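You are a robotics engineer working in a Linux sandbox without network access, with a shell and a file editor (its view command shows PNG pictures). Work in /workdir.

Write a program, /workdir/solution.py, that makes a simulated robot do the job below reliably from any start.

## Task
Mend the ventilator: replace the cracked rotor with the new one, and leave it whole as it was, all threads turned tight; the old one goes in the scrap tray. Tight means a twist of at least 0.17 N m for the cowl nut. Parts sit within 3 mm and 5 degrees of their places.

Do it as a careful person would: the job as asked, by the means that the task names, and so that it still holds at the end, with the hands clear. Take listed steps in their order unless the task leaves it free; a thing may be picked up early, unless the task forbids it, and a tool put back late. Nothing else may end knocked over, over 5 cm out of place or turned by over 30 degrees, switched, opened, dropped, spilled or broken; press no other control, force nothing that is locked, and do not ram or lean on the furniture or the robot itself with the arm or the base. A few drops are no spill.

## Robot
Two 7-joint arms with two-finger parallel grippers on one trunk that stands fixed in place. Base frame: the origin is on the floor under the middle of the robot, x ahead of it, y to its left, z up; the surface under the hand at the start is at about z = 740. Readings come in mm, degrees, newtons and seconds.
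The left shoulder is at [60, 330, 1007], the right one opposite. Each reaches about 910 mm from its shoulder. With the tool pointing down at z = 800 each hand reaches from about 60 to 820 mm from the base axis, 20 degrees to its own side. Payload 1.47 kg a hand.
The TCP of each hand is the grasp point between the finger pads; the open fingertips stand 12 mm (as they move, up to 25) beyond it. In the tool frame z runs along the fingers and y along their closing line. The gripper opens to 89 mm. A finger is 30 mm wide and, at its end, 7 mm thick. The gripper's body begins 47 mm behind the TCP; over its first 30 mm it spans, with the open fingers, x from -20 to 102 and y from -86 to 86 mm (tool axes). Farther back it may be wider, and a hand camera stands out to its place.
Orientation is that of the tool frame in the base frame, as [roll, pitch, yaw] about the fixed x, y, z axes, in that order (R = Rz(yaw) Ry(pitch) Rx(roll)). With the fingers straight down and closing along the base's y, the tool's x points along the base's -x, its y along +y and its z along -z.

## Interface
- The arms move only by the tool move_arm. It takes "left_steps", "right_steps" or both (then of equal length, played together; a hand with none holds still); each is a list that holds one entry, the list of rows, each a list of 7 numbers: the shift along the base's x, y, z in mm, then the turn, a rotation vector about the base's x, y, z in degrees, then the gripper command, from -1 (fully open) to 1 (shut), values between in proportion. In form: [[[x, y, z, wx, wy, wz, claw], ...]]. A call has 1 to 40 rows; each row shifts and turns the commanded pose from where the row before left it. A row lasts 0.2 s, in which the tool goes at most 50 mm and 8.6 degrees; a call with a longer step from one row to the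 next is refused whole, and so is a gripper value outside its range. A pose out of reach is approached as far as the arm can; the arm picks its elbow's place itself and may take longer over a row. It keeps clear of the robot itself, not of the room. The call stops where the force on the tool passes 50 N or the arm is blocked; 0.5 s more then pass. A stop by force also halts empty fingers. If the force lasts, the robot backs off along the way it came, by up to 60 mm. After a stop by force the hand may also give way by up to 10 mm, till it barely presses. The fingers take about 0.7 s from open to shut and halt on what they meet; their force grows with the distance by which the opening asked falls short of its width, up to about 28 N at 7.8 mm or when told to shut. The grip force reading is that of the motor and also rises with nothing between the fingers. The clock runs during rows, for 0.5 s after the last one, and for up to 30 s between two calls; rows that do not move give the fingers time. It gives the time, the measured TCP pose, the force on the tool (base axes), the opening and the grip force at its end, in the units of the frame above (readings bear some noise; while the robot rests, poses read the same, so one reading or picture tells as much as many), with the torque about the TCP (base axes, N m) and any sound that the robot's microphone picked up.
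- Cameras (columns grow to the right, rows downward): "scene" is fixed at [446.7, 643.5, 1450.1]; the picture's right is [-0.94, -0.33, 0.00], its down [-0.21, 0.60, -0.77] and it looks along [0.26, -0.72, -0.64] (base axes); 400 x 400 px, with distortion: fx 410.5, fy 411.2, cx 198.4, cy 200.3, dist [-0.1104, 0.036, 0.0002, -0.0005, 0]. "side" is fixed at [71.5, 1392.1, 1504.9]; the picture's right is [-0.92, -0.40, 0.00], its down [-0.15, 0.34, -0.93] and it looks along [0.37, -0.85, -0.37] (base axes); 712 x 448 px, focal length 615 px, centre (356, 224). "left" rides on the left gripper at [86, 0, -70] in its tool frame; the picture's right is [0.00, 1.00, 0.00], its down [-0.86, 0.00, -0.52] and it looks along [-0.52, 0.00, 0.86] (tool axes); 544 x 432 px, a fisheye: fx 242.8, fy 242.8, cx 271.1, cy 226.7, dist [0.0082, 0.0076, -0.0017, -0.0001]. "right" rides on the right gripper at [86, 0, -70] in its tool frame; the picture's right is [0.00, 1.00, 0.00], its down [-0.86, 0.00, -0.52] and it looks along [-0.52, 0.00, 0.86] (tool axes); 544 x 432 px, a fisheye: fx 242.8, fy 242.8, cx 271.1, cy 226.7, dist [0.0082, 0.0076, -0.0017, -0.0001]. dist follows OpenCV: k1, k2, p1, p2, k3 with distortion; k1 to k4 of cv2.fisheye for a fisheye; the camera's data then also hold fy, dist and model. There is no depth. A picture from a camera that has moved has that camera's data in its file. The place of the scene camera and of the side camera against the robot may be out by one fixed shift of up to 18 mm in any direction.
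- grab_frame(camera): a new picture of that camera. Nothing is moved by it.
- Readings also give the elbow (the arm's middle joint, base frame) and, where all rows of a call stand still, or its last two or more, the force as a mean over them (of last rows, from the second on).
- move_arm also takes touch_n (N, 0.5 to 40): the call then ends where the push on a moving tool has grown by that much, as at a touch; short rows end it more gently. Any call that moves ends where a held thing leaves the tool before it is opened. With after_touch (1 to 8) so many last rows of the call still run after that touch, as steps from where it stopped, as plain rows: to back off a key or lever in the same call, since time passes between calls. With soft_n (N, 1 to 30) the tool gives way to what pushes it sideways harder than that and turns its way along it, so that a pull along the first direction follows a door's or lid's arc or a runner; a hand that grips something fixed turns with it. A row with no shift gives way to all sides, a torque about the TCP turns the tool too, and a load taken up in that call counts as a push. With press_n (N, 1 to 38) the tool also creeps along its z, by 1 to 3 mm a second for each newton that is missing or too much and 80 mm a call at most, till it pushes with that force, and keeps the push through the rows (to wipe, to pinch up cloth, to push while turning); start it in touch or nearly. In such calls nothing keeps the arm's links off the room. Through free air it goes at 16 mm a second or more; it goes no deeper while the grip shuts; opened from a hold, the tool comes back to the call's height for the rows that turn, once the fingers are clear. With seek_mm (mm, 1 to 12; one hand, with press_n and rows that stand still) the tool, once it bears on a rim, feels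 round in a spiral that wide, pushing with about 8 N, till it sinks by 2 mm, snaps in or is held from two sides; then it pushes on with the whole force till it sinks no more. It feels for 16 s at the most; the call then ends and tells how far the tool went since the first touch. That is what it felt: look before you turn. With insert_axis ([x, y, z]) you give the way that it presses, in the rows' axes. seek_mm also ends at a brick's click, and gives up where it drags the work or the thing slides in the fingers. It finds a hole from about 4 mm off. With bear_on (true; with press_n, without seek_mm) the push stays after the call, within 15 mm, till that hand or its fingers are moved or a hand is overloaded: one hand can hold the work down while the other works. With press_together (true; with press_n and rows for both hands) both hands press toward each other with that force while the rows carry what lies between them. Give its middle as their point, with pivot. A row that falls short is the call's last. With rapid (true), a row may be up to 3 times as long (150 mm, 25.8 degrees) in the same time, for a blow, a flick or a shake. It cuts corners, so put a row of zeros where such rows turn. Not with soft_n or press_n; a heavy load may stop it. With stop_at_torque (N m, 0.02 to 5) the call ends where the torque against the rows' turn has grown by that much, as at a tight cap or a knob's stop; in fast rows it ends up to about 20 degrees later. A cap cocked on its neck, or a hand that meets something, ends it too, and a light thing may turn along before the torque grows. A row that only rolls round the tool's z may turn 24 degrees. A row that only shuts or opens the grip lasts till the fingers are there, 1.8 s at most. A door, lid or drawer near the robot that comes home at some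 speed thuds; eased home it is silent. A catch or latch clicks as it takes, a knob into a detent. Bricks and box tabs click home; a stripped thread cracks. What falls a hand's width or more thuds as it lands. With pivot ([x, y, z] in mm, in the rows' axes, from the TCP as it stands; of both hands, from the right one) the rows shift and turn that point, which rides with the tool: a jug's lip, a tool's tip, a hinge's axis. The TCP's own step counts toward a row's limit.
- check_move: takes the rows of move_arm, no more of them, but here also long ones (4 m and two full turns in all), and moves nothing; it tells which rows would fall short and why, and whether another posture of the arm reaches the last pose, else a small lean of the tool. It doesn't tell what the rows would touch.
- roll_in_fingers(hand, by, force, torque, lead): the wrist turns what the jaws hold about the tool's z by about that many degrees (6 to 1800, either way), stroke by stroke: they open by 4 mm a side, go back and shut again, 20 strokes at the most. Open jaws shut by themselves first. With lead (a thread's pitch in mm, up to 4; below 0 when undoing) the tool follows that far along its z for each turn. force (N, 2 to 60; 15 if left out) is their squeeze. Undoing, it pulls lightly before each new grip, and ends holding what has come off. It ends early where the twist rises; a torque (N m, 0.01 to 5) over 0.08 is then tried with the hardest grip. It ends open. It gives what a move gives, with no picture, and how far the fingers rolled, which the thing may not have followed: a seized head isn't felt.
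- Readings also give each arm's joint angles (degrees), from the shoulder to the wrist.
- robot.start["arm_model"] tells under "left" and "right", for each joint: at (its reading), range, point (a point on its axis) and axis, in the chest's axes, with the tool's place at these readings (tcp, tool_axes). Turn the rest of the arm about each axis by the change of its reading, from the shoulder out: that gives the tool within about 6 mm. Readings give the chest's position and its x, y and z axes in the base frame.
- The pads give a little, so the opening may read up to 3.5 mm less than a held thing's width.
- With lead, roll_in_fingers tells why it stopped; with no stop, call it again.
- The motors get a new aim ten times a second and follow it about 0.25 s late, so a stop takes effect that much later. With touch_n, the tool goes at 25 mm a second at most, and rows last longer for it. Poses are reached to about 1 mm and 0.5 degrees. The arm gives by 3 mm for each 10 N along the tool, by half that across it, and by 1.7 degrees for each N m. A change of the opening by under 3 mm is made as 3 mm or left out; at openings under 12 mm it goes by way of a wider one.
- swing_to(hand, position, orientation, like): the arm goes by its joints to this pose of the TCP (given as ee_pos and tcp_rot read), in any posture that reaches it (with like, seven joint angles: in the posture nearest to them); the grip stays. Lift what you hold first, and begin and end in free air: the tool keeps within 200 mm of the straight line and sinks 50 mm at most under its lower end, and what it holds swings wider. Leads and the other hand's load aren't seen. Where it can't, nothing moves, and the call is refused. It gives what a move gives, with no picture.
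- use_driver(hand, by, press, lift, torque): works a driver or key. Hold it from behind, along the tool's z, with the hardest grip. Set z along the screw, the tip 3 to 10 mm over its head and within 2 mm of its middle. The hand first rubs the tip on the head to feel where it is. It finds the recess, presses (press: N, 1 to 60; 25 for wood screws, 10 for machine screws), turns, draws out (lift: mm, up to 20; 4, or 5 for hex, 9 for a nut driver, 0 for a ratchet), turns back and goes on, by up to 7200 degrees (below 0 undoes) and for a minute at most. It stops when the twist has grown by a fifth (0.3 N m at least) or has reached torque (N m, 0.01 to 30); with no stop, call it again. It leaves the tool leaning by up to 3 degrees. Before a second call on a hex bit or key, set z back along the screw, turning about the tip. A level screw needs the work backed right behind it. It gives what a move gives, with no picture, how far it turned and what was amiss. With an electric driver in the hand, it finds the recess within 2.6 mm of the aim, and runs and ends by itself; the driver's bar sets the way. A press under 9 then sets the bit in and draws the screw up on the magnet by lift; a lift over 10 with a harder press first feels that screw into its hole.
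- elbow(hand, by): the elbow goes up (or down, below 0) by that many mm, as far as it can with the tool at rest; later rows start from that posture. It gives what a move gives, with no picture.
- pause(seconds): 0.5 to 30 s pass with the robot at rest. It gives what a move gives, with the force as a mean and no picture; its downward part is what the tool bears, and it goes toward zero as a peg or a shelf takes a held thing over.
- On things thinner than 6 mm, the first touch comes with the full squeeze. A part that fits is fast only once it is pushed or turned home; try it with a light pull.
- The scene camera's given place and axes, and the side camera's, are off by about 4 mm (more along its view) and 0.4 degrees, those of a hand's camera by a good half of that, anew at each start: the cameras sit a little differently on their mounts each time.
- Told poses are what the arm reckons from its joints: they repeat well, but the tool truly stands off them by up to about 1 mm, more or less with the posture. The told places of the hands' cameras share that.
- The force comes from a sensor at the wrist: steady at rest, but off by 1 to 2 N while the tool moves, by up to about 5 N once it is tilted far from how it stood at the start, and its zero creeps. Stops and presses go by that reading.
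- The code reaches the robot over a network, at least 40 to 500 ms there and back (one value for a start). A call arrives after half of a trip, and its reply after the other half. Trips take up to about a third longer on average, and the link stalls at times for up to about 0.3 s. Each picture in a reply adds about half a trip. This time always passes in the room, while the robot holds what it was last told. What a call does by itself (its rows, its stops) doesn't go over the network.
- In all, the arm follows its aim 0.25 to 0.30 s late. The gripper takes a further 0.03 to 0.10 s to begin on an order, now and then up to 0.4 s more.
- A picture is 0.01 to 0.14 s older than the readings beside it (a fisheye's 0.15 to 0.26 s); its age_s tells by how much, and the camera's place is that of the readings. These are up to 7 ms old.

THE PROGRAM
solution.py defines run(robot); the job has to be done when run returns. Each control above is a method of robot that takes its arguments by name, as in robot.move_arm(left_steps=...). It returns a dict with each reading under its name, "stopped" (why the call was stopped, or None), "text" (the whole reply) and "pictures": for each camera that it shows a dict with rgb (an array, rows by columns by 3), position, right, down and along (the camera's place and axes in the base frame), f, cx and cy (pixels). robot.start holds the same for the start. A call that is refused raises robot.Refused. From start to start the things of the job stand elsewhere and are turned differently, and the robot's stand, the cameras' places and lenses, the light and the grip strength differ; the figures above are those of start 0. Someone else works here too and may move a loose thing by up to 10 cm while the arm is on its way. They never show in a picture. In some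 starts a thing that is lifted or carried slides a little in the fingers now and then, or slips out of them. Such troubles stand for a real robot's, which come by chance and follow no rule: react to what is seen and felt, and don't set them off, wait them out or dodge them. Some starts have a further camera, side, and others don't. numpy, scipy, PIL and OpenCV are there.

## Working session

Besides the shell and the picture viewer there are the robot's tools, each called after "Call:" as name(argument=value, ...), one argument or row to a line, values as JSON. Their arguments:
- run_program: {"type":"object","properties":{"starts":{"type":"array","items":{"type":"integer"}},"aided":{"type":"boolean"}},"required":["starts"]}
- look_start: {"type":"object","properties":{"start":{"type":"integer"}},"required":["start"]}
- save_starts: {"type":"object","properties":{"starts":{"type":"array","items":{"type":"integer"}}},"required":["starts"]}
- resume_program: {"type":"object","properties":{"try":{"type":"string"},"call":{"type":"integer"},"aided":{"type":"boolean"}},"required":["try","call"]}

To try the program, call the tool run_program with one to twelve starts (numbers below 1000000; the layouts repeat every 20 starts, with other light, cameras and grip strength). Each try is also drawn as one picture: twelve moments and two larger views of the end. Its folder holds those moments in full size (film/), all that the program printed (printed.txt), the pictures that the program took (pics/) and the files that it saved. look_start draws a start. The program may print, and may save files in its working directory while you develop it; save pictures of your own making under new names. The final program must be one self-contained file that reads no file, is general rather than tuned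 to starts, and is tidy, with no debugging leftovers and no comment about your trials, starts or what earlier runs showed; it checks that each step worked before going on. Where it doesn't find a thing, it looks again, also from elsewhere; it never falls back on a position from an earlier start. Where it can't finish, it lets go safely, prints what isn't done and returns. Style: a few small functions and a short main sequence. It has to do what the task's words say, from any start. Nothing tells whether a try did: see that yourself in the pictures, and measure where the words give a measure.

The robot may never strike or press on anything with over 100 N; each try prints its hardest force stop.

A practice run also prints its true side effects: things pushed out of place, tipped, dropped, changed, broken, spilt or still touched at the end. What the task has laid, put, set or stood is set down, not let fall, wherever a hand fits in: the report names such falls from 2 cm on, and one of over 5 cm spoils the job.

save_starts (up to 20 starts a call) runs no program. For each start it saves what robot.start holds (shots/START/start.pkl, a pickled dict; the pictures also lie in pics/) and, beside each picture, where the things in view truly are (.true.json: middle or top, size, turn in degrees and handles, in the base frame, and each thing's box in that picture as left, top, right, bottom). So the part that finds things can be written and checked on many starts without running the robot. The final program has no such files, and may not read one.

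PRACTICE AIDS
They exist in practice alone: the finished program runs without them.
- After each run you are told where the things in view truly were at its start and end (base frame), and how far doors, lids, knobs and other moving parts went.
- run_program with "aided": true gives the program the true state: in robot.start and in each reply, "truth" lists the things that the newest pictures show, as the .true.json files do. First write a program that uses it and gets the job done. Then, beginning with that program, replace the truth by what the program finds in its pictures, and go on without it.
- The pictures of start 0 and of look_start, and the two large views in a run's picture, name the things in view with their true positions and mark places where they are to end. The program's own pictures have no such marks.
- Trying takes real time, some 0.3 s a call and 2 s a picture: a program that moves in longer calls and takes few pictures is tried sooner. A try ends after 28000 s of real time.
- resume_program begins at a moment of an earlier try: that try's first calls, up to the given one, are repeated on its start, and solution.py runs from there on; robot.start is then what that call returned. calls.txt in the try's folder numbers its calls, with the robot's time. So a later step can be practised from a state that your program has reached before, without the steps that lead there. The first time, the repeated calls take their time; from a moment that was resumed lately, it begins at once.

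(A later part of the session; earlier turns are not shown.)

View /workdir/my/scenes.png

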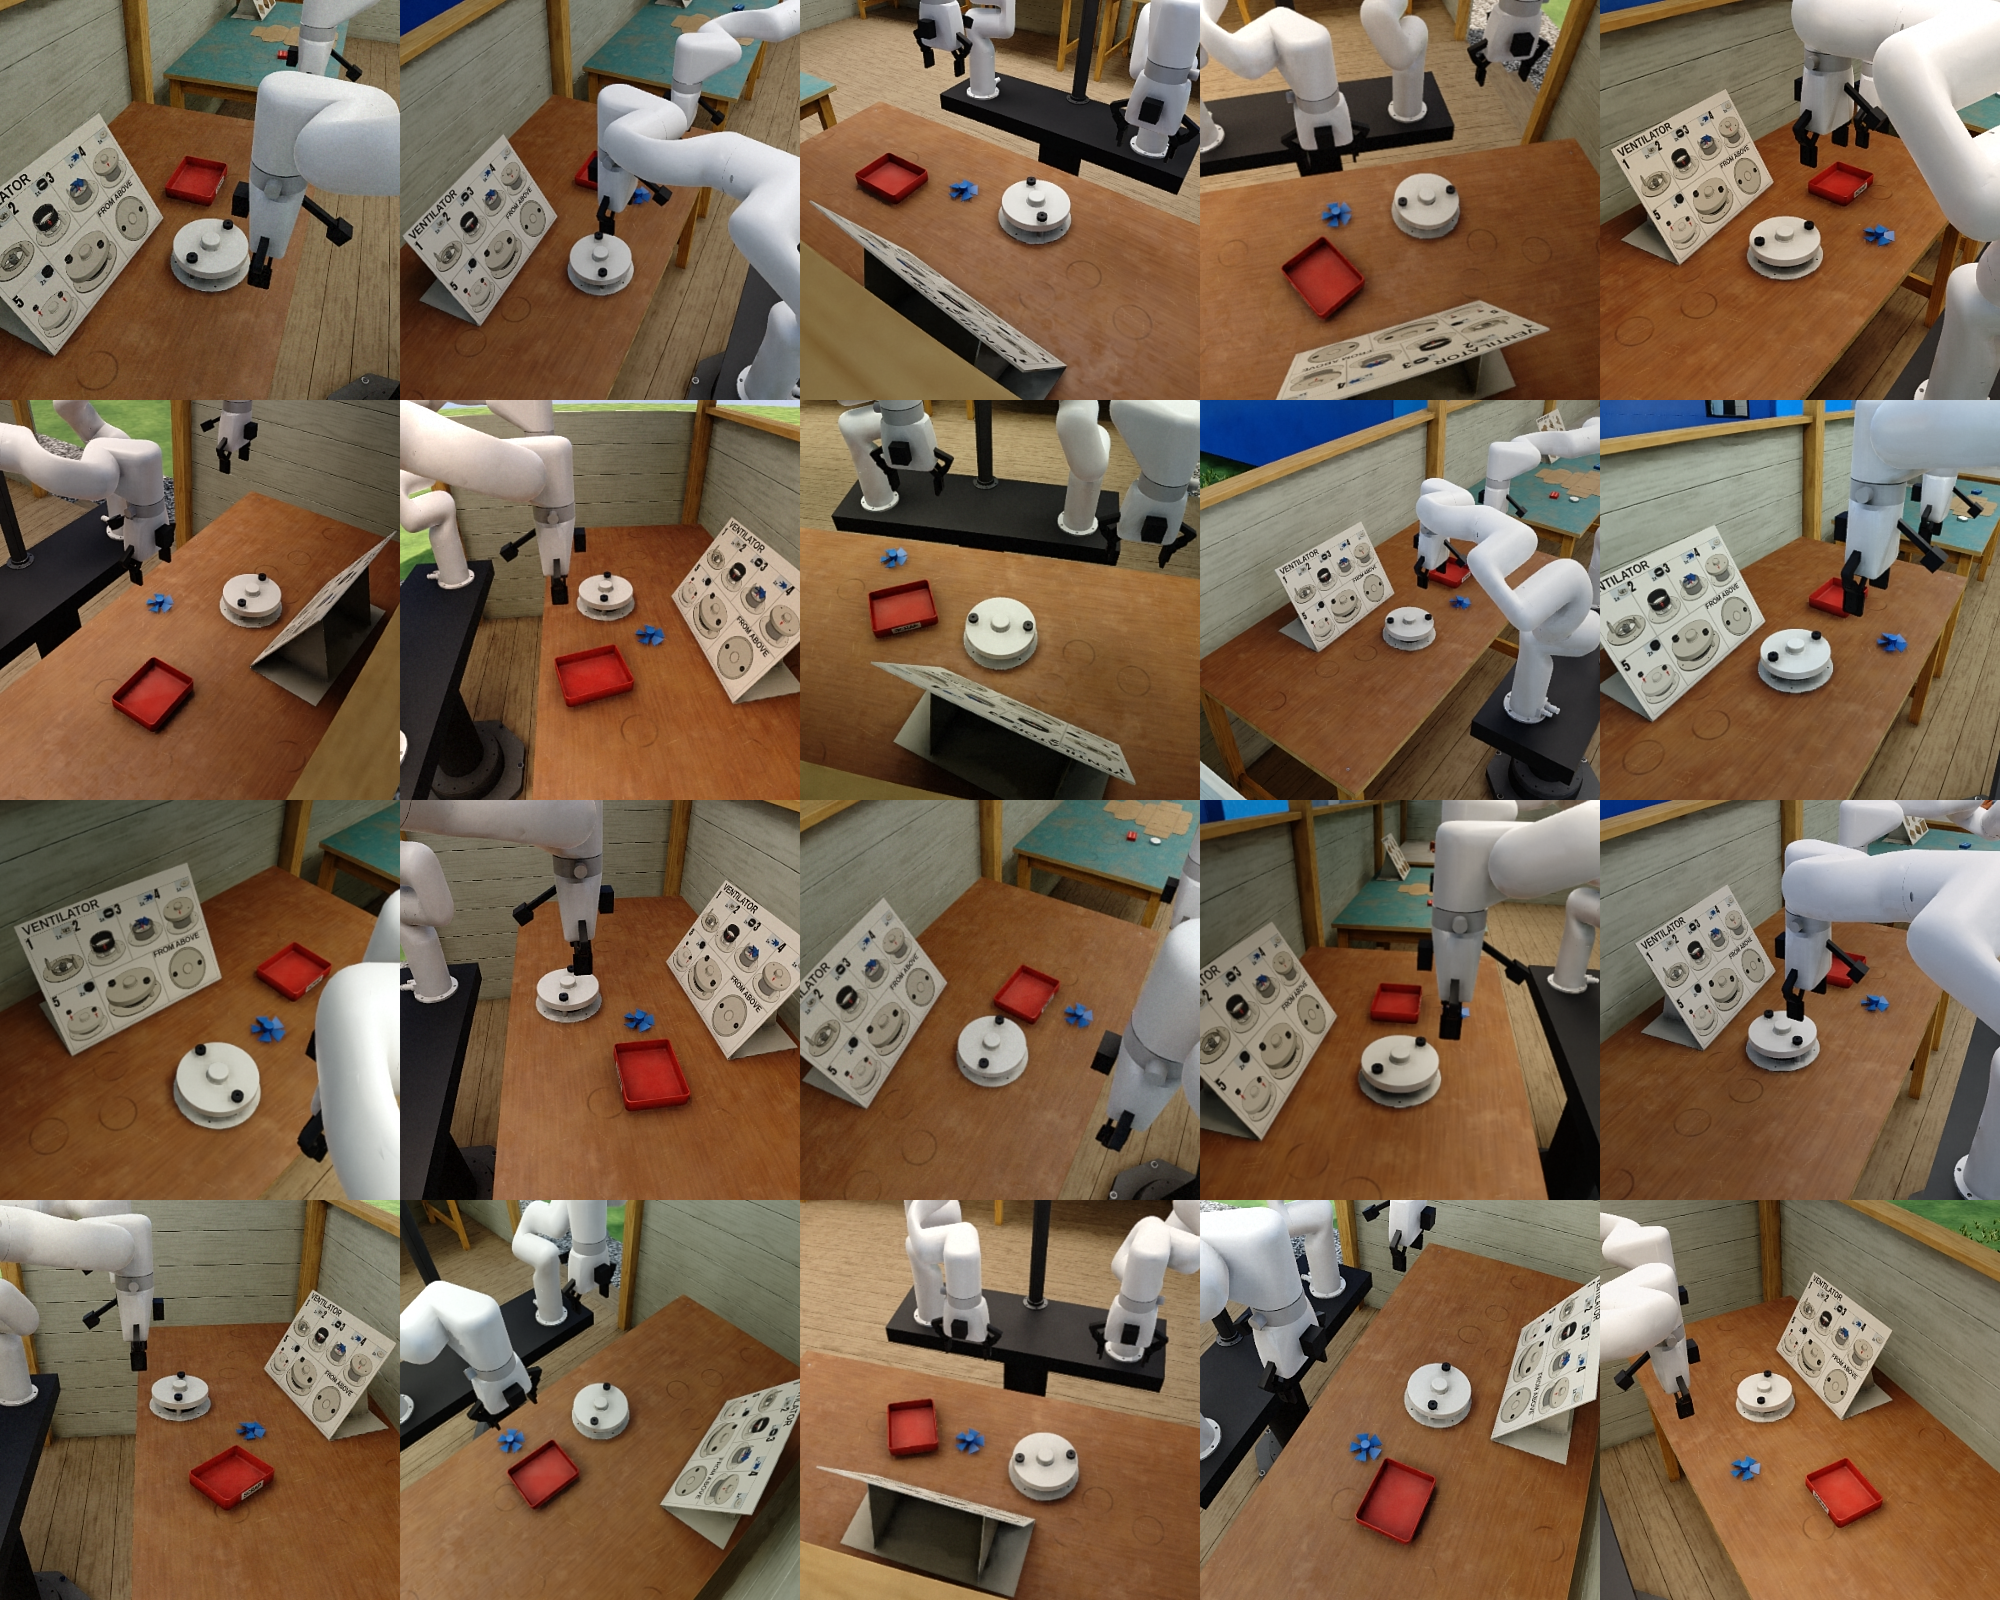

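View /workdir/my/lefts.png

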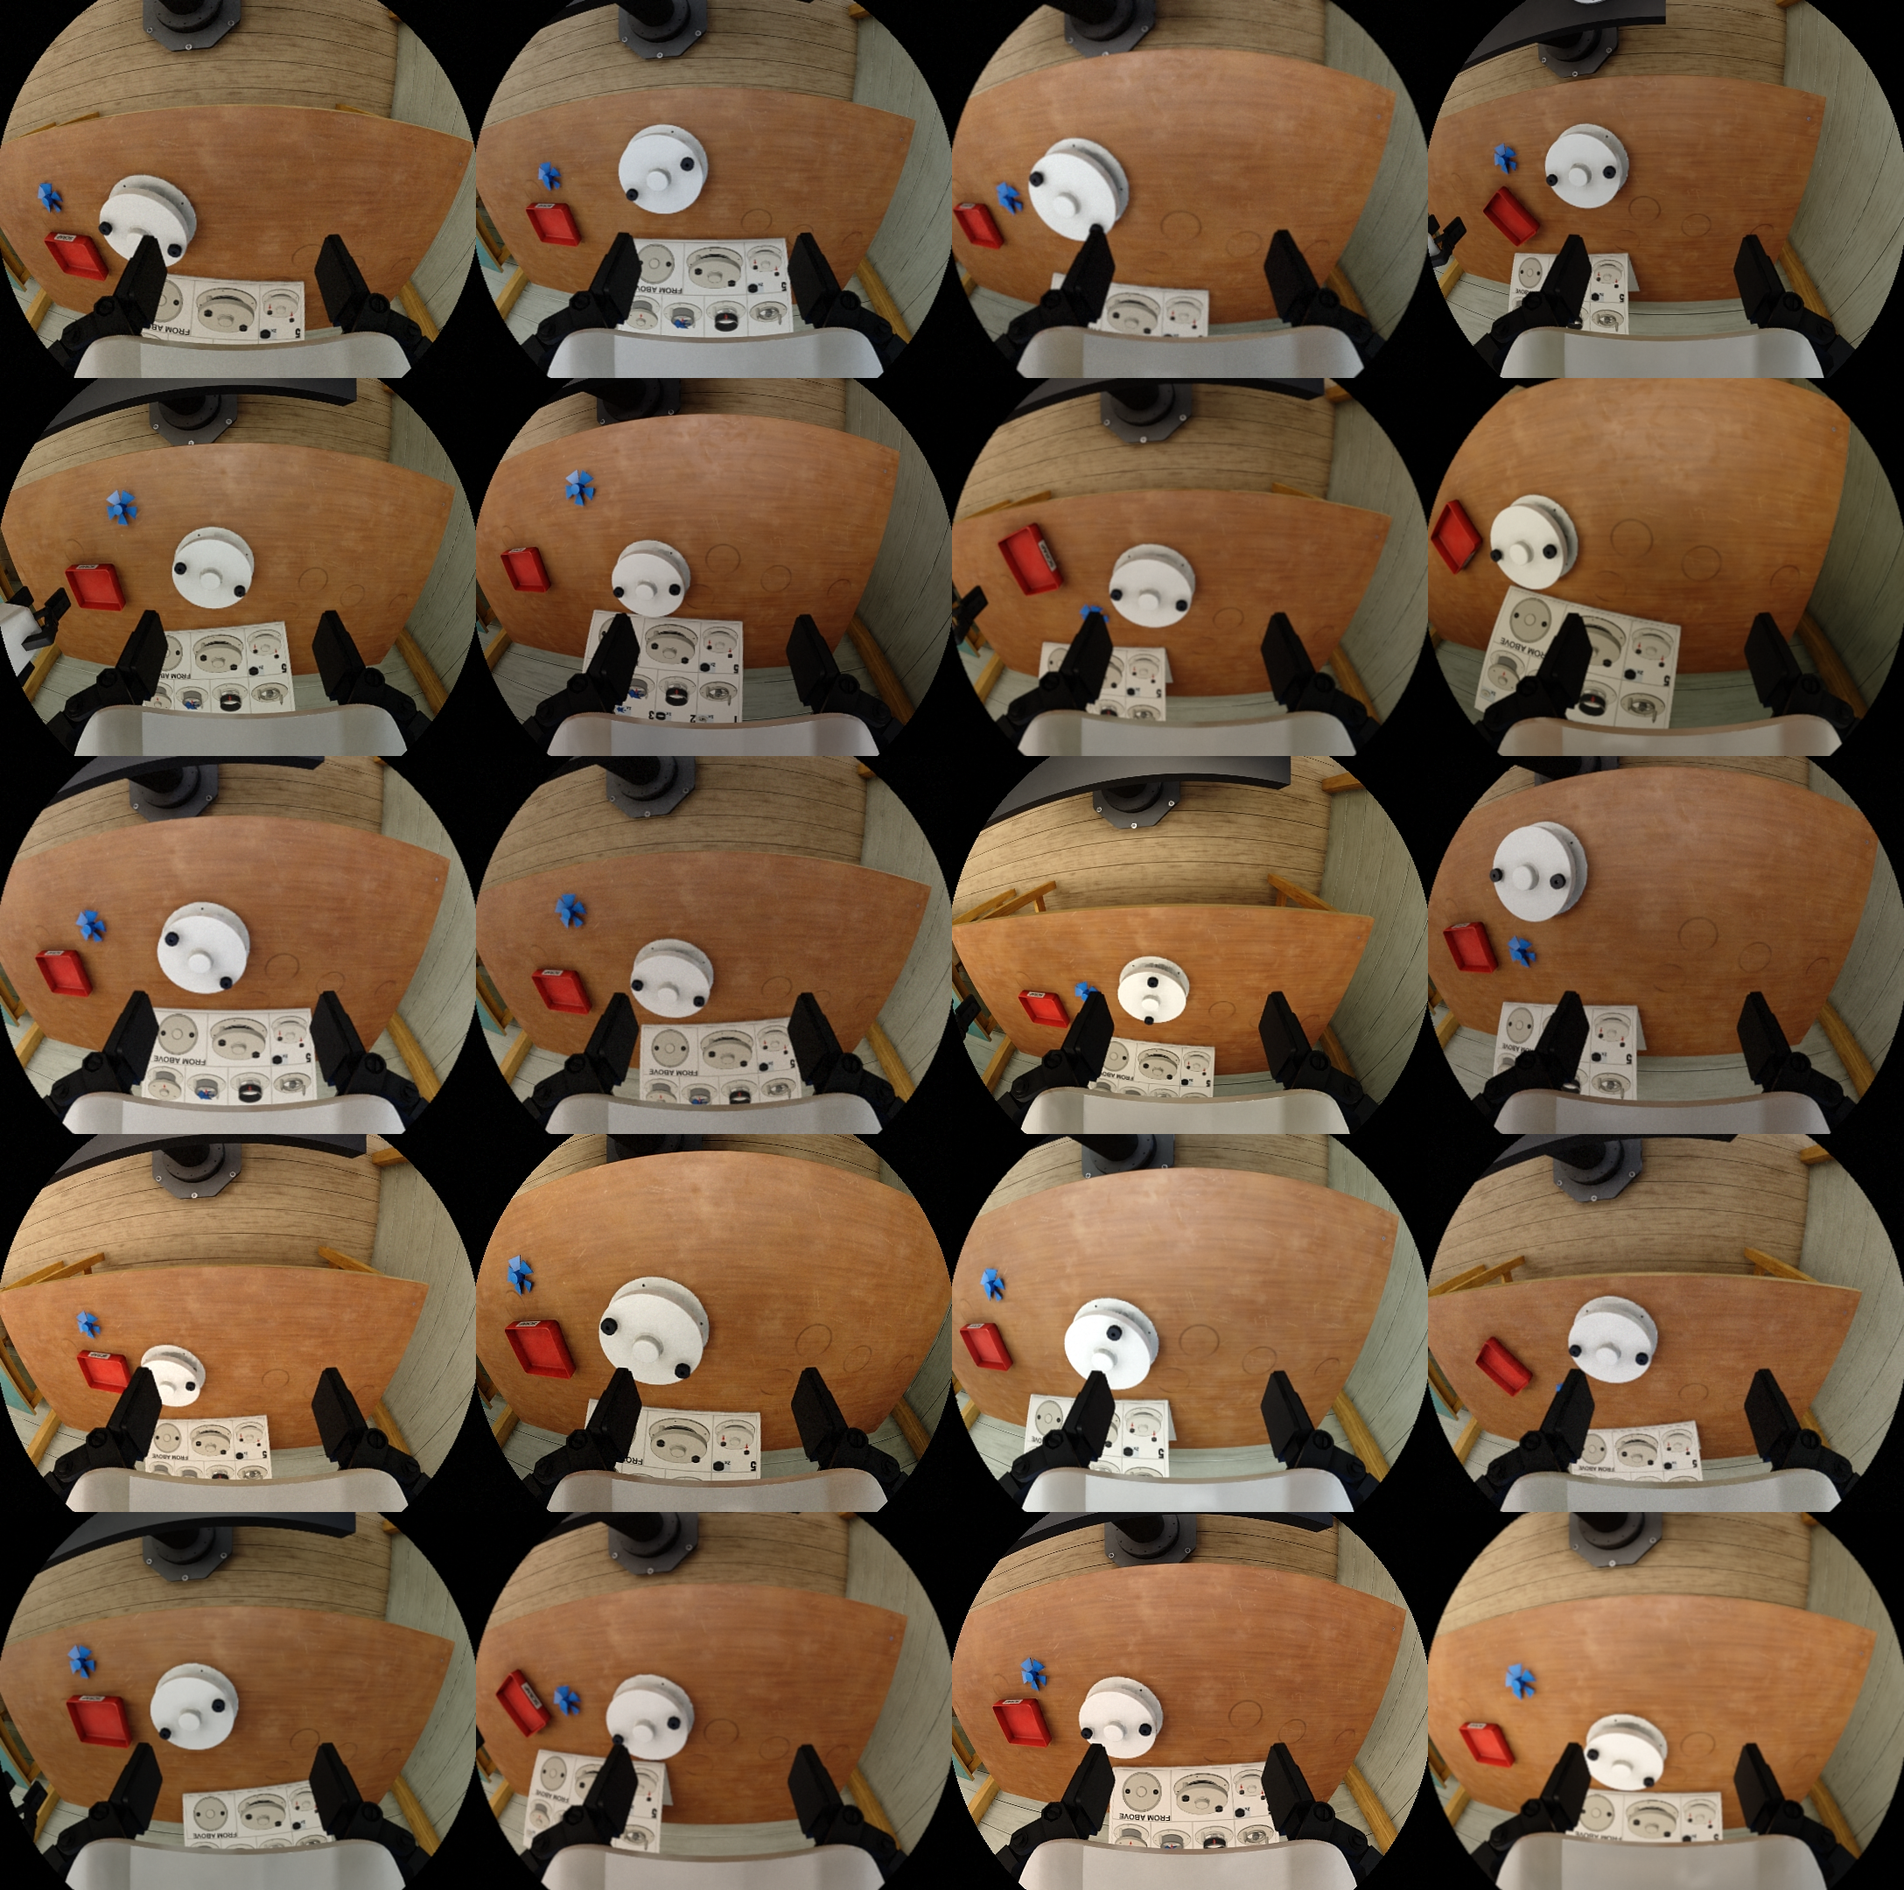

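View /workdir/my/sides.png

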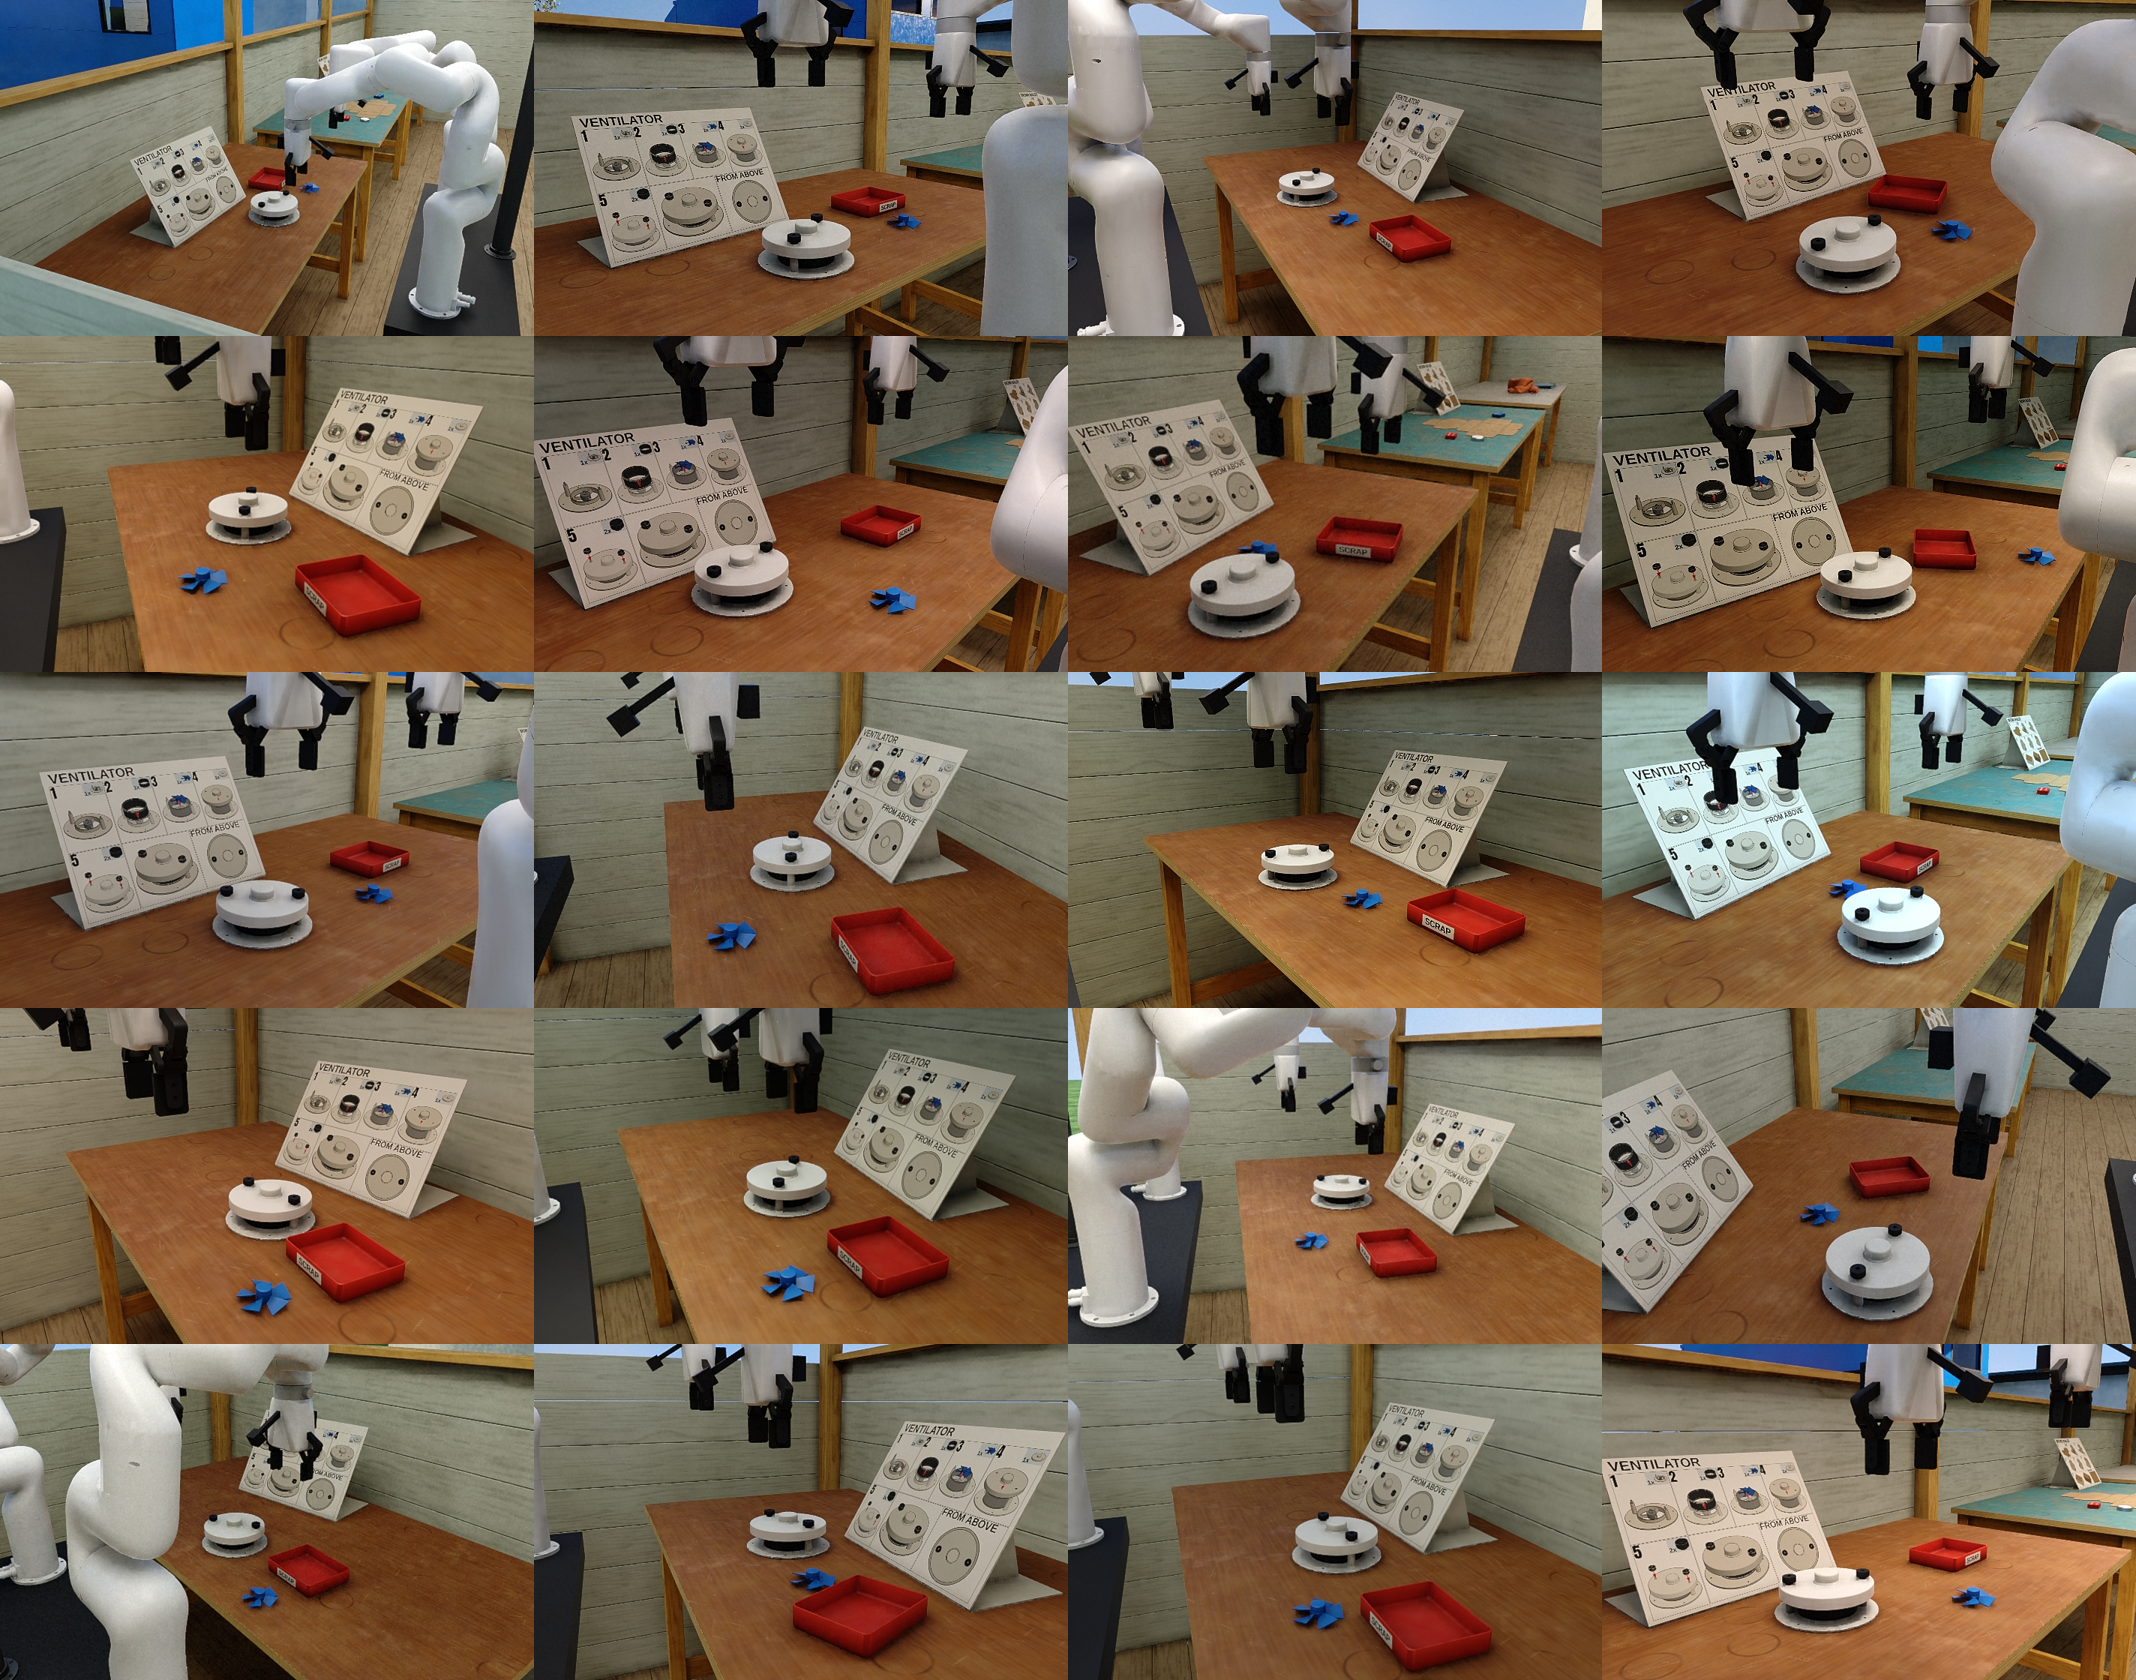

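```bash
cd /workdir && cat > base.py <<'EOF'
import numpy as np, cv2, pickle
from scipy.spatial.transform import Rotation as Rot

def down(yaw):
    return Rot.from_euler('xyz',[180,0,180+yaw],degrees=True)

class Arm:
    def __init__(s, robot, side):
        s.r=robot; s.side=side; s.last=robot.start; s.claw=1-2*robot.start[side+'_gripper_width']/89
        s.claw=float(np.clip(s.claw,-1,1))
        if robot.start[side+'_gripper_force']>8: s.claw=1.0
    def __getitem__(s,k): return np.array(s.last[s.side+'_'+k],float)
    @property
    def pos(s): return s['ee_pos']
    @property
    def rot(s): return Rot.from_euler('xyz',s['tcp_rot'],degrees=True)
    def show(s,tag=''):
        L=s.last
        print(tag,'t',L['clock'],'pos',s.pos,'rot',s['tcp_rot'],'F',s['wrist_force'],'T',s['wrist_torque'],'w',s['gripper_width'],'gf',s['gripper_force'],'stop',L['stopped'])
        ex=[l for l in L['text'].split('\n') if not l.startswith(('left_','right_','clock','chest'))]
        if ex: print('    ',ex)
    def rows(s,rows,**kw):
        s.last=s.r.move_arm(**{s.side+'_steps':[[list(map(float,r)) for r in rows]]},**kw)
        return s.last
    def go(s,pos=None,rot=None,claw=None,step=40,still=0,**kw):
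        if claw is not None: s.claw=claw
        d=np.zeros(3) if pos is None else np.array(pos,float)-s.pos
        w=np.zeros(3) if rot is None else (rot*s.rot.inv()).as_rotvec(degrees=True)
        n=int(max(1,np.ceil(np.linalg.norm(d)/step),np.ceil(np.linalg.norm(w)/8)))
        rows=[[*(d/n),*(w/n),s.claw]]*n+[[0]*6+[s.claw]]*still
        for i in range(0,len(rows),40):
            s.rows(rows[i:i+40],**kw)
            if s.last['stopped']: break
        return s.last
    def grip(s,width):
        s.claw=float(np.clip(1-2*width/89,-1,1))
        return s.rows([[0]*6+[s.claw]]*2)
    def snap(s,name,cam=None):
        cam=cam or s.side
        r=s.r.grab_frame(camera=cam)
        pickle.dump((r,{k:v for k,v in s.last.items() if k!='pictures'}),open(name+'.pkl','wb'))
        return r
def things(rep,name):
    T=rep['truth']
    T=T['things'] if isinstance(T,dict) and 'things' in T else T
    return [t for t in T if t['name']==name]
EOF
cat base.py > solution.py; cat >> solution.py <<'EOF'
def run(robot):
    print(robot.start['truth'])
    print([a for a in dir(robot)])
    L=Arm(robot,'left'); R=Arm(robot,'right')
    c=np.array(things(robot.start,'vent cowl')[0]['centre'])
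    ro=np.array(things(robot.start,'rotor')[0]['centre'])
    R.go([ro[0],ro[1],830],down(0)); R.show('r'); print(R.last.keys(), R.last['pictures'].keys() if 'pictures' in R.last else None); print(R.last['text'])
    r=R.snap('rotor1'); print(r.keys(), r['text'])
    R.go([ro[0],ro[1],790],down(0)); R.snap('rotor2')
    R.go([ro[0]+86,ro[1],800],down(0)); R.snap('rotor3')
    R.go([ro[0],ro[1],1000]); R.go([400,-350,1000])
    L.go([c[0],c[1],900],down(0)); L.show(); L.snap('v1')
    L.go([c[0],c[1],850],down(0)); L.show(); L.snap('v2')
    L.go([c[0]+60,c[1],850],down(0)); L.show(); L.snap('v3')
    L.go([c[0],c[1],950],down(0))
    for y in (230,70):
        L.go([740,y,950],Rot.from_euler('y',-50,degrees=True)*down(0)); L.show(); L.snap(f'leaf{y}')
EOF
```

```text
(no output)
```

Call:
run_program(
  starts=[0],
  aided=true,
)

```text
start 0: the program ran to its end; ended at 22 s after 19 calls; force stops 0; side effects: none; picture: runs/002_start0/film.png
truly, at the start (base frame, mm): vent base middle [623.0, 43.0, 771.0], turned -109.0 degrees; fly screen middle [623.0, 43.0, 768.0], turned -109.0 degrees; vent cowl middle [623.0, 43.0, 795.0], turned -109.0 degrees; rotor middle [576.0, -215.0, 751.0], turned 24.0 degrees; cowl nut middle [644.0, 104.0, 803.0], turned -109.0 degrees; cowl nut middle [602.0, -18.0, 803.0], turned -109.0 degrees; scrap top [745.0, -210.0, 744.0], turned -90.0 degrees; scrap tray middle [745.0, -210.0, 757.0], turned -90.0 degrees; vent leaflet middle [894.0, 150.0, 873.0], turned -96.0 degrees
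truly, at the end (base frame, mm): vent base middle [623.0, 43.0, 771.0], turned -109.0 degrees; fly screen middle [623.0, 43.0, 768.0], turned -109.0 degrees; vent cowl middle [623.0, 43.0, 795.0], turned -109.0 degrees; rotor middle [576.0, -215.0, 751.0], turned 24.0 degrees; cowl nut middle [644.0, 104.0, 803.0], turned -109.0 degrees; cowl nut middle [602.0, -18.0, 803.0], turned -109.0 degrees; scrap top [745.0, -210.0, 744.0], turned -90.0 degrees; vent leaflet middle [894.0, 150.0, 873.0], turned -96.0 degrees; scrap tray middle [745.0, -210.0, 757.0], turned -90.0 degrees
  830.2] rot [-1.799e+02 -1.000e-01 -1.800e+02] F [ 0.2  0.3 -0.1] T [-0.05  0.03 -0.01] w 88.8 gf 0.1 stop None
     ["right joints allow a turn about the tool's z of: [330.0, -50.0]"]
dict_keys(['stopped', 'text', 'clock', 'left_ee_pos', 'left_tcp_rot', 'left_wrist_force', 'left_wrist_torque', 'left_gripper_width', 'left_gripper_force', 'left_joint angles', 'left_elbow', 'right_ee_pos', 'right_tcp_rot', 'right_wrist_force', 'right_wrist_torque', 'right_gripper_width', 'right_gripper_force', 'right_joint angles', 'right_elbow', "right joints allow a turn about the tool's z of", 'chest position', 'chest axes', 'truth', 'pictures']) dict_keys([])
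clock: 1.9
left_ee_pos: [483.2, 209.8, 979.5]
left_tcp_rot: [180.0, 0.1, 179.9]
left_wrist_force: [0.1, 0.1, 0.0]
left_wrist_torque: [-0.02, 0.0, 0.0]
left_gripper_width: 88.8
left_gripper_force: 0.1
left_joint angles: [34.4, -6.4, -17.9, 121.6, -2.2, 64.4, -162.5]
left_elbow: [83.0, 334.0, 1304.0]
right_ee_pos: [576.5, -214.7, 830.2]
right_tcp_rot: [-179.9, -0.1, -180.0]
right_wrist_force: [0.2, 0.3, -0.1]
right_wrist_torque: [-0.05, 0.03, -0.01]
right_gripper_width: 88.8
right_gripper_force: 0.1
right_joint angles: [133.9, -47.0, -110.1, 109.7, -50.9, 62.3, -134.4]
right_elbow: [253.1, -459.0, 1193.9]
right joints allow a turn about the tool's z of: [330.0, -50.0]
chest position: [0.1, 0.1, 1007.0]
chest axes: [[1.0, 0.0001, 0.0], [-0.0001, 1.0, 0.0], [0.0, 0.0, 1.0]]
dict_keys(['stopped', 'text', 'taken', 'truth', 'pictures']) taken
 t 11.7 pos [622.8  42.6 900.5] rot [ 1.799e+02 -1.000e-01  1.799e+02] F [ 0.  -0.1  0.1] T [0. 0. 0.] w 88.8 gf 0.0 stop None
     ["left joints allow a turn about the tool's z of: [20.0, -360.0]"]
 t 13.2 pos [623.7  44.2 849.8] rot [ 1.8e+02  1.0e-01 -1.8e+02] F [ 0.4 -0.2  0.1] T [ 0.03  0.06 -0.01] w 88.8 gf 0.1 stop None
     ["left joints allow a turn about the tool's z of: [20.0, -360.0]"]
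 t 14.9 pos [682.   42.1 850. ] rot [ 1.800e+02 -1.000e-01  1.799e+02] F [-0.1 -0.2  0.1] T [ 0.02 -0.02 -0.01] w 88.8 gf 0.1 stop None
     ["left joints allow a turn about the tool's z of: [20.0, -350.0]"]
 t 19.0 pos [739.5 230.1 949.8] rot [-179.9   49.8 -180. ] F [0.1 0.1 0.2] T [-0.02  0.04 -0.02] w 88.8 gf 0.0 stop None
     ["left joints allow a turn about the tool's z of: [70.0, -360.0]"]
 t 21.9 pos [741.3  72.  950.1] rot [-179.9   49.8 -179.9] F [-0.2 -0.3 -0.1] T [ 0.02 -0.03  0.02] w 88.8 gf 0.0 stop None
     ["left joints allow a turn about the tool's z of: [70.0, -360.0]"]
```

```bash
cd /workdir && ls -R runs/002_start0 | head -60; cat runs/002_start0/calls.txt; head -c 2500 runs/002_start0/printed.txt; cat > mont.py <<'EOF'
import sys
from PIL import Image
out,cols,scale=sys.argv[1],int(sys.argv[2]),float(sys.argv[3])
ims=[Image.open(f).convert('RGB') for f in sys.argv[4:]]
w=int(max(i.width for i in ims)*scale);h=int(max(i.height for i in ims)*scale)
W=Image.new('RGB',(w*cols,h*((len(ims)+cols-1)//cols)))
for k,i in enumerate(ims): W.paste(i.resize((int(i.width*scale),int(i.height*scale)),Image.LANCZOS),((k%cols)*w,(k//cols)*h))
W.save(out)
EOF
python3 mont.py my/m.png 3 1 runs/002_start0/pics/*[1-9]_*.png
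```

```text
runs/002_start0:
calls.txt
film
film.png
leaf230.pkl
leaf70.pkl
pics
printed.txt
rotor1.pkl
rotor2.pkl
rotor3.pkl
solution.py
v1.pkl
v2.pkl
v3.pkl

runs/002_start0/film:
00_0s.png
01_0s.png
02_5s.png
03_5s.png
04_12s.png
05_12s.png
06_17s.png
07_17s.png
08_22s.png
09_22s.png
10_22s.png
11_22s.png

runs/002_start0/pics:
000_left.json
000_left.png
000_right.json
000_right.png
000_scene.json
000_scene.png
000_side.json
000_side.png
002_right.json
002_right.png
004_right.json
004_right.png
007_right.json
007_right.png
012_left.json
012_left.png
014_left.json
014_left.png
016_left.json
016_left.png
020_left.json
020_left.png
023_left.json
023_left.png
1 1.9 s move_arm
2 2.1 s grab_frame
3 3.6 s move_arm
4 3.8 s grab_frame
5 5.3 s move_arm
6 5.6 s grab_frame
7 7.7 s move_arm
8 9.7 s move_arm
9 11.7 s move_arm
10 11.9 s grab_frame
11 13.2 s move_arm
12 13.5 s grab_frame
13 14.9 s move_arm
14 15.1 s grab_frame
15 16.8 s move_arm
16 19.0 s move_arm
17 19.2 s grab_frame
18 21.9 s move_arm
19 22.2 s grab_frame
[{'name': 'vent base', 'centre': [623.0, 43.0, 771.0], 'size': [180.0, 180.0, 63.0], 'yaw': -109.0, 'tilt': 0, 'foot_top_z': [740.0, 803.0]}, {'name': 'fly screen', 'centre': [623.0, 43.0, 768.0], 'size': [107.0, 107.0, 45.0], 'yaw': -109.0, 'tilt': 0, 'foot_top_z': [746.0, 791.0]}, {'name': 'vent cowl', 'centre': [623.0, 43.0, 795.0], 'size': [164.0, 164.0, 38.0], 'yaw': -109.0, 'tilt': 0, 'foot_top_z': [776.0, 814.0]}, {'name': 'rotor', 'centre': [576.0, -215.0, 751.0], 'size': [78.0, 82.0, 23.0], 'yaw': 24.0, 'tilt': 0, 'foot_top_z': [740.0, 763.0]}, {'name': 'cowl nut', 'centre': [644.0, 104.0, 803.0], 'size': [24.0, 24.0, 15.0], 'yaw': -109.0, 'tilt': 0, 'foot_top_z': [796.0, 811.0]}, {'name': 'cowl nut', 'centre': [602.0, -18.0, 803.0], 'size': [24.0, 24.0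, 15.0], 'yaw': -109.0, 'tilt': 0, 'foot_top_z': [796.0, 811.0]}, {'name': 'scrap', 'top': [745.0, -210.0, 744.0], 'size': [154.0, 124.0], 'yaw': -90.0}, {'name': 'scrap tray', 'centre': [745.0, -210.0, 757.0], 'size': [160.0, 130.0, 35.0], 'yaw': -90.0, 'tilt': 0, 'foot_top_z': [740.0, 775.0]}, {'name': 'vent leaflet', 'centre': [894.0, 150.0, 873.0], 'size': [420.0, 193.0, 265.0], 'yaw': -96.0, 'tilt': 0, 'foot_top_z': [740.0, 1005.0]}]
['Refused', '__class__', '__copy__', '__deepcopy__', '__delattr__', '__dict__', '__dir__', '__doc__', '__eq__', '__firstlineno__', '__format__', '__ge__', '__getattr__', '__getattribute__', '__getstate__', '__gt__', '__hash__', '__init__', '__init_subclass__', '__le__', '__lt__', '__module__', '__ne__', '__new__', '__reduce__', '__reduce_ex__', '__repr__', '__setattr__', '__sizeof__', '__static_attributes__', '__str__', '__subclasshook__', '__weakref__', '_answer', '_n', 'start']
r t 1.9 pos [ 576.5 -214.7  830.2] rot [-1.799e+02 -1.000e-01 -1.800e+02] F [ 0.2  0.3 -0.1] T [-0.05  0.03 -0.01] w 88.8 gf 0.1 stop None
     ["right joints allow a turn about the tool's z of: [330.0, -50.0]"]
dict_keys(['stopped', 'text', 'clock', 'left_ee_pos', 'left_tcp_rot', 'left_wrist_force', 'left_wrist_torque', 'left_gripper_width', 'left_gripper_force', 'left_joint angles', 'left_elbow', 'right_ee_pos', 'right_tcp_rot', 'right_wrist_force', 'right_wrist_torque', 'right_gripper_width', 'right_gripper_force', 'right_joint angles', 'right_elbow', "right joints allow a turn about the tool's z of", 'chest position', 'chest axes', 'truth', 'pictures']) dict_keys([])
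clock: 1.9
left_ee_pos: [483.2, 209.8, 979.5]
left_tcp_rot: [180.0, 0.1, 179.9]
left_wrist_force: [0.1, 0.1, 0.0]
left_w
```

View /workdir/my/m.png

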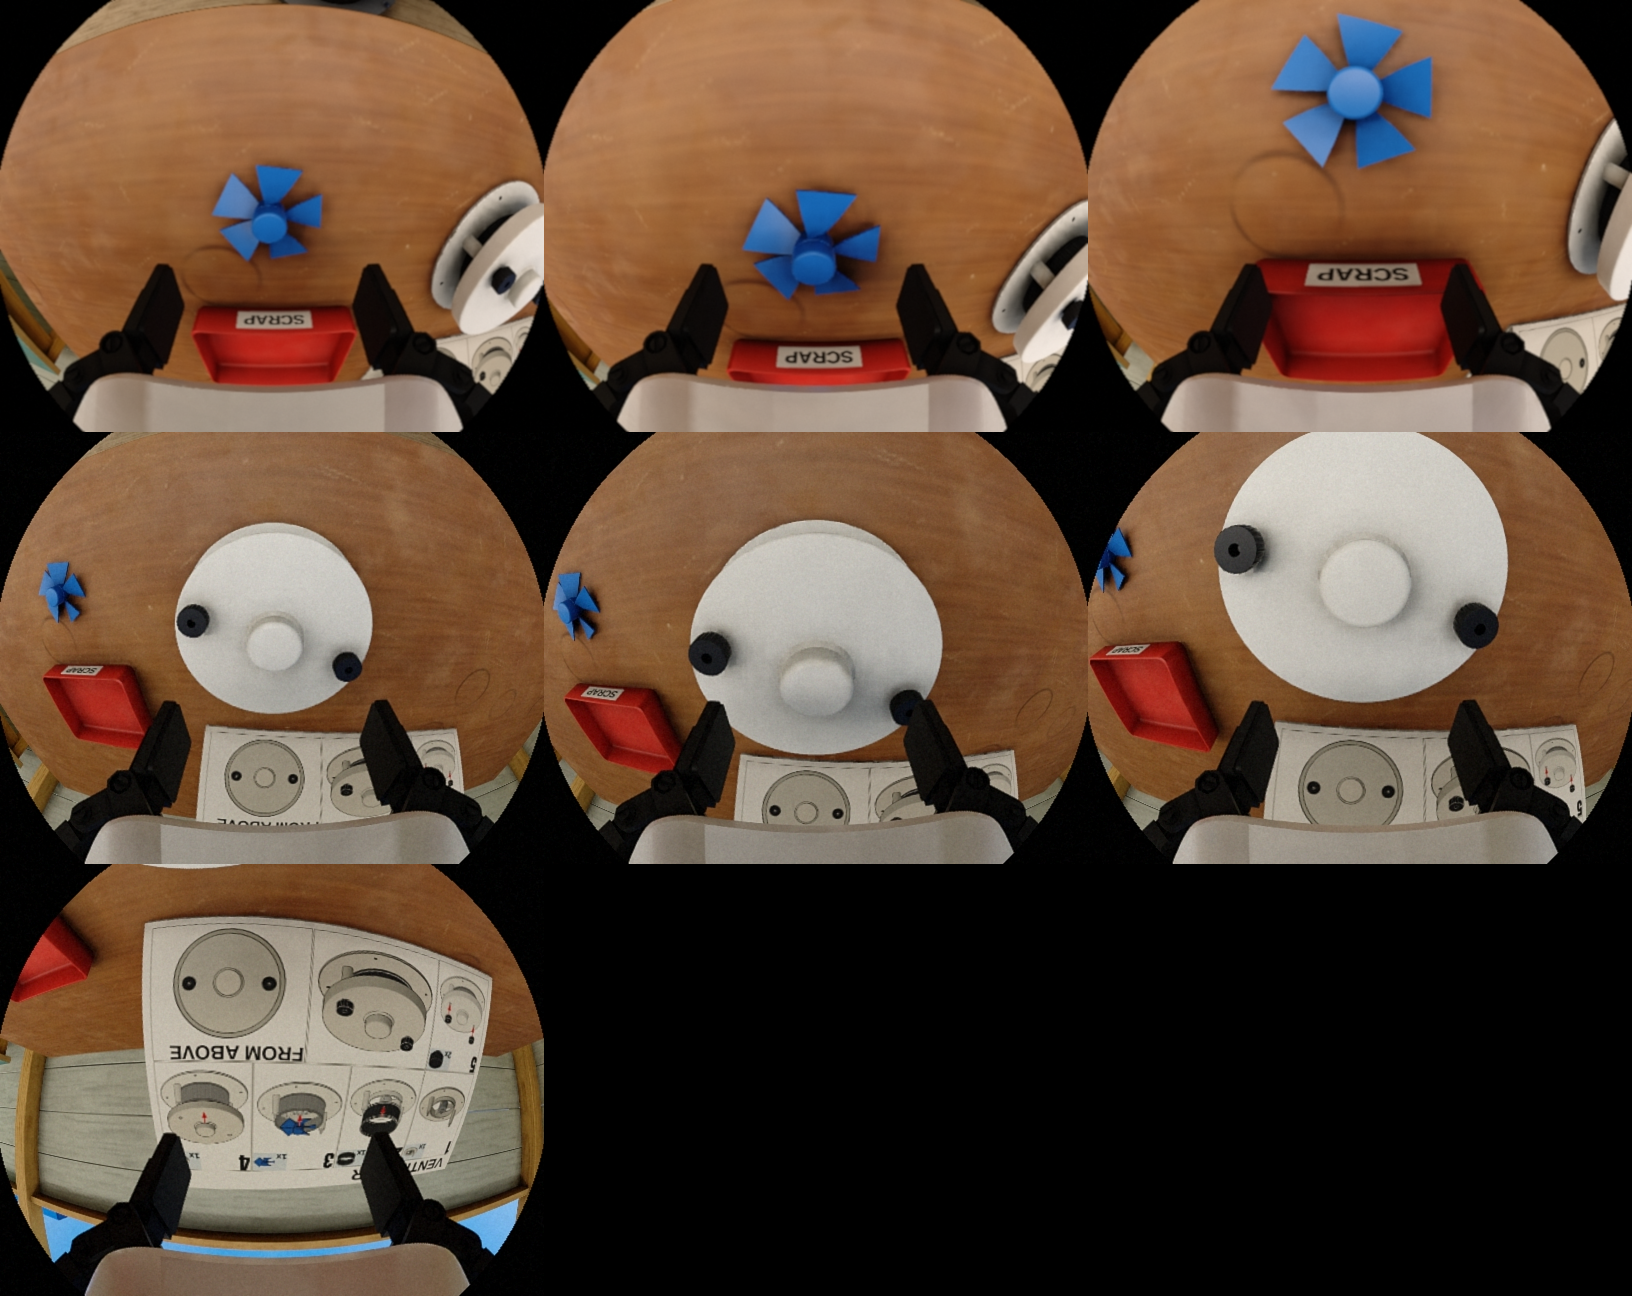

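```bash
cd /workdir && python3 -c "
from PIL import Image
a=Image.open('runs/002_start0/pics/020_left.png').rotate(180).crop((90,90,480,400)).resize((1170,930),Image.LANCZOS); a.save('my/m.png')"
sed -i 's/^import numpy as np, cv2, pickle/import numpy as np, cv2, pickle\nnp.set_printoptions(suppress=True,precision=2,linewidth=200)/' base.py
cat base.py > solution.py; cat >> solution.py <<'EOF'
def run(robot):
    L=Arm(robot,'left'); R=Arm(robot,'right')
    c=np.array(things(robot.start,'vent cowl')[0]['centre'])
    n=[np.array(t['centre']) for t in things(robot.start,'cowl nut')]
    R.go([400,-350,1000])
    L.go([n[0][0],n[0][1],860],down(0)); L.show()
    for d in ([0,0,0],[0,0,0],[.3,0,0],[.3,0,0],[.3,0,0],[.3,0,0],[.3,0,0],[-.3,0,0],[-.3,0,0],[-.3,0,0],[-.3,0,0],[-.3,0,0],[0,.3,0],[0,.3,0],[0,.3,0],[0,.3,0],[0,-.3,0],[0,-.3,0],[0,-.3,0],[0,-.3,0],[0,0,10],[0,0,-10],[0,10,0],[0,-10,0],[0,-10,0],[0,10,0]):
        L.rows([[*d,0,0,0,-1]]); print(d,L.pos,L['tcp_rot'])
    L.last=robot.pause(seconds=2); L.show('pause')
    L.go([n[0][0],n[0][1],860],down(70)); L.show()
    L.grip(36); L.show()
    L.go([n[0][0],n[0][1],826],down(70),step=10); L.show(); L.snap('a'); L.snap('as','side')
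    L.go([n[0][0],n[0][1],800],down(70),step=1,touch_n=3); L.show('touch'); L.snap('b')
    L.go(L.pos+[0,0,3]); L.show()
    L.grip(0); L.show('grip'); L.snap('c')
    L.last=robot.roll_in_fingers(hand='left',by=-360,lead=-1.0,force=30); L.show('roll'); print(things(L.snap('d'),'cowl nut'))
    print(L.last['text'])
EOF
```

```text
(no output)
```

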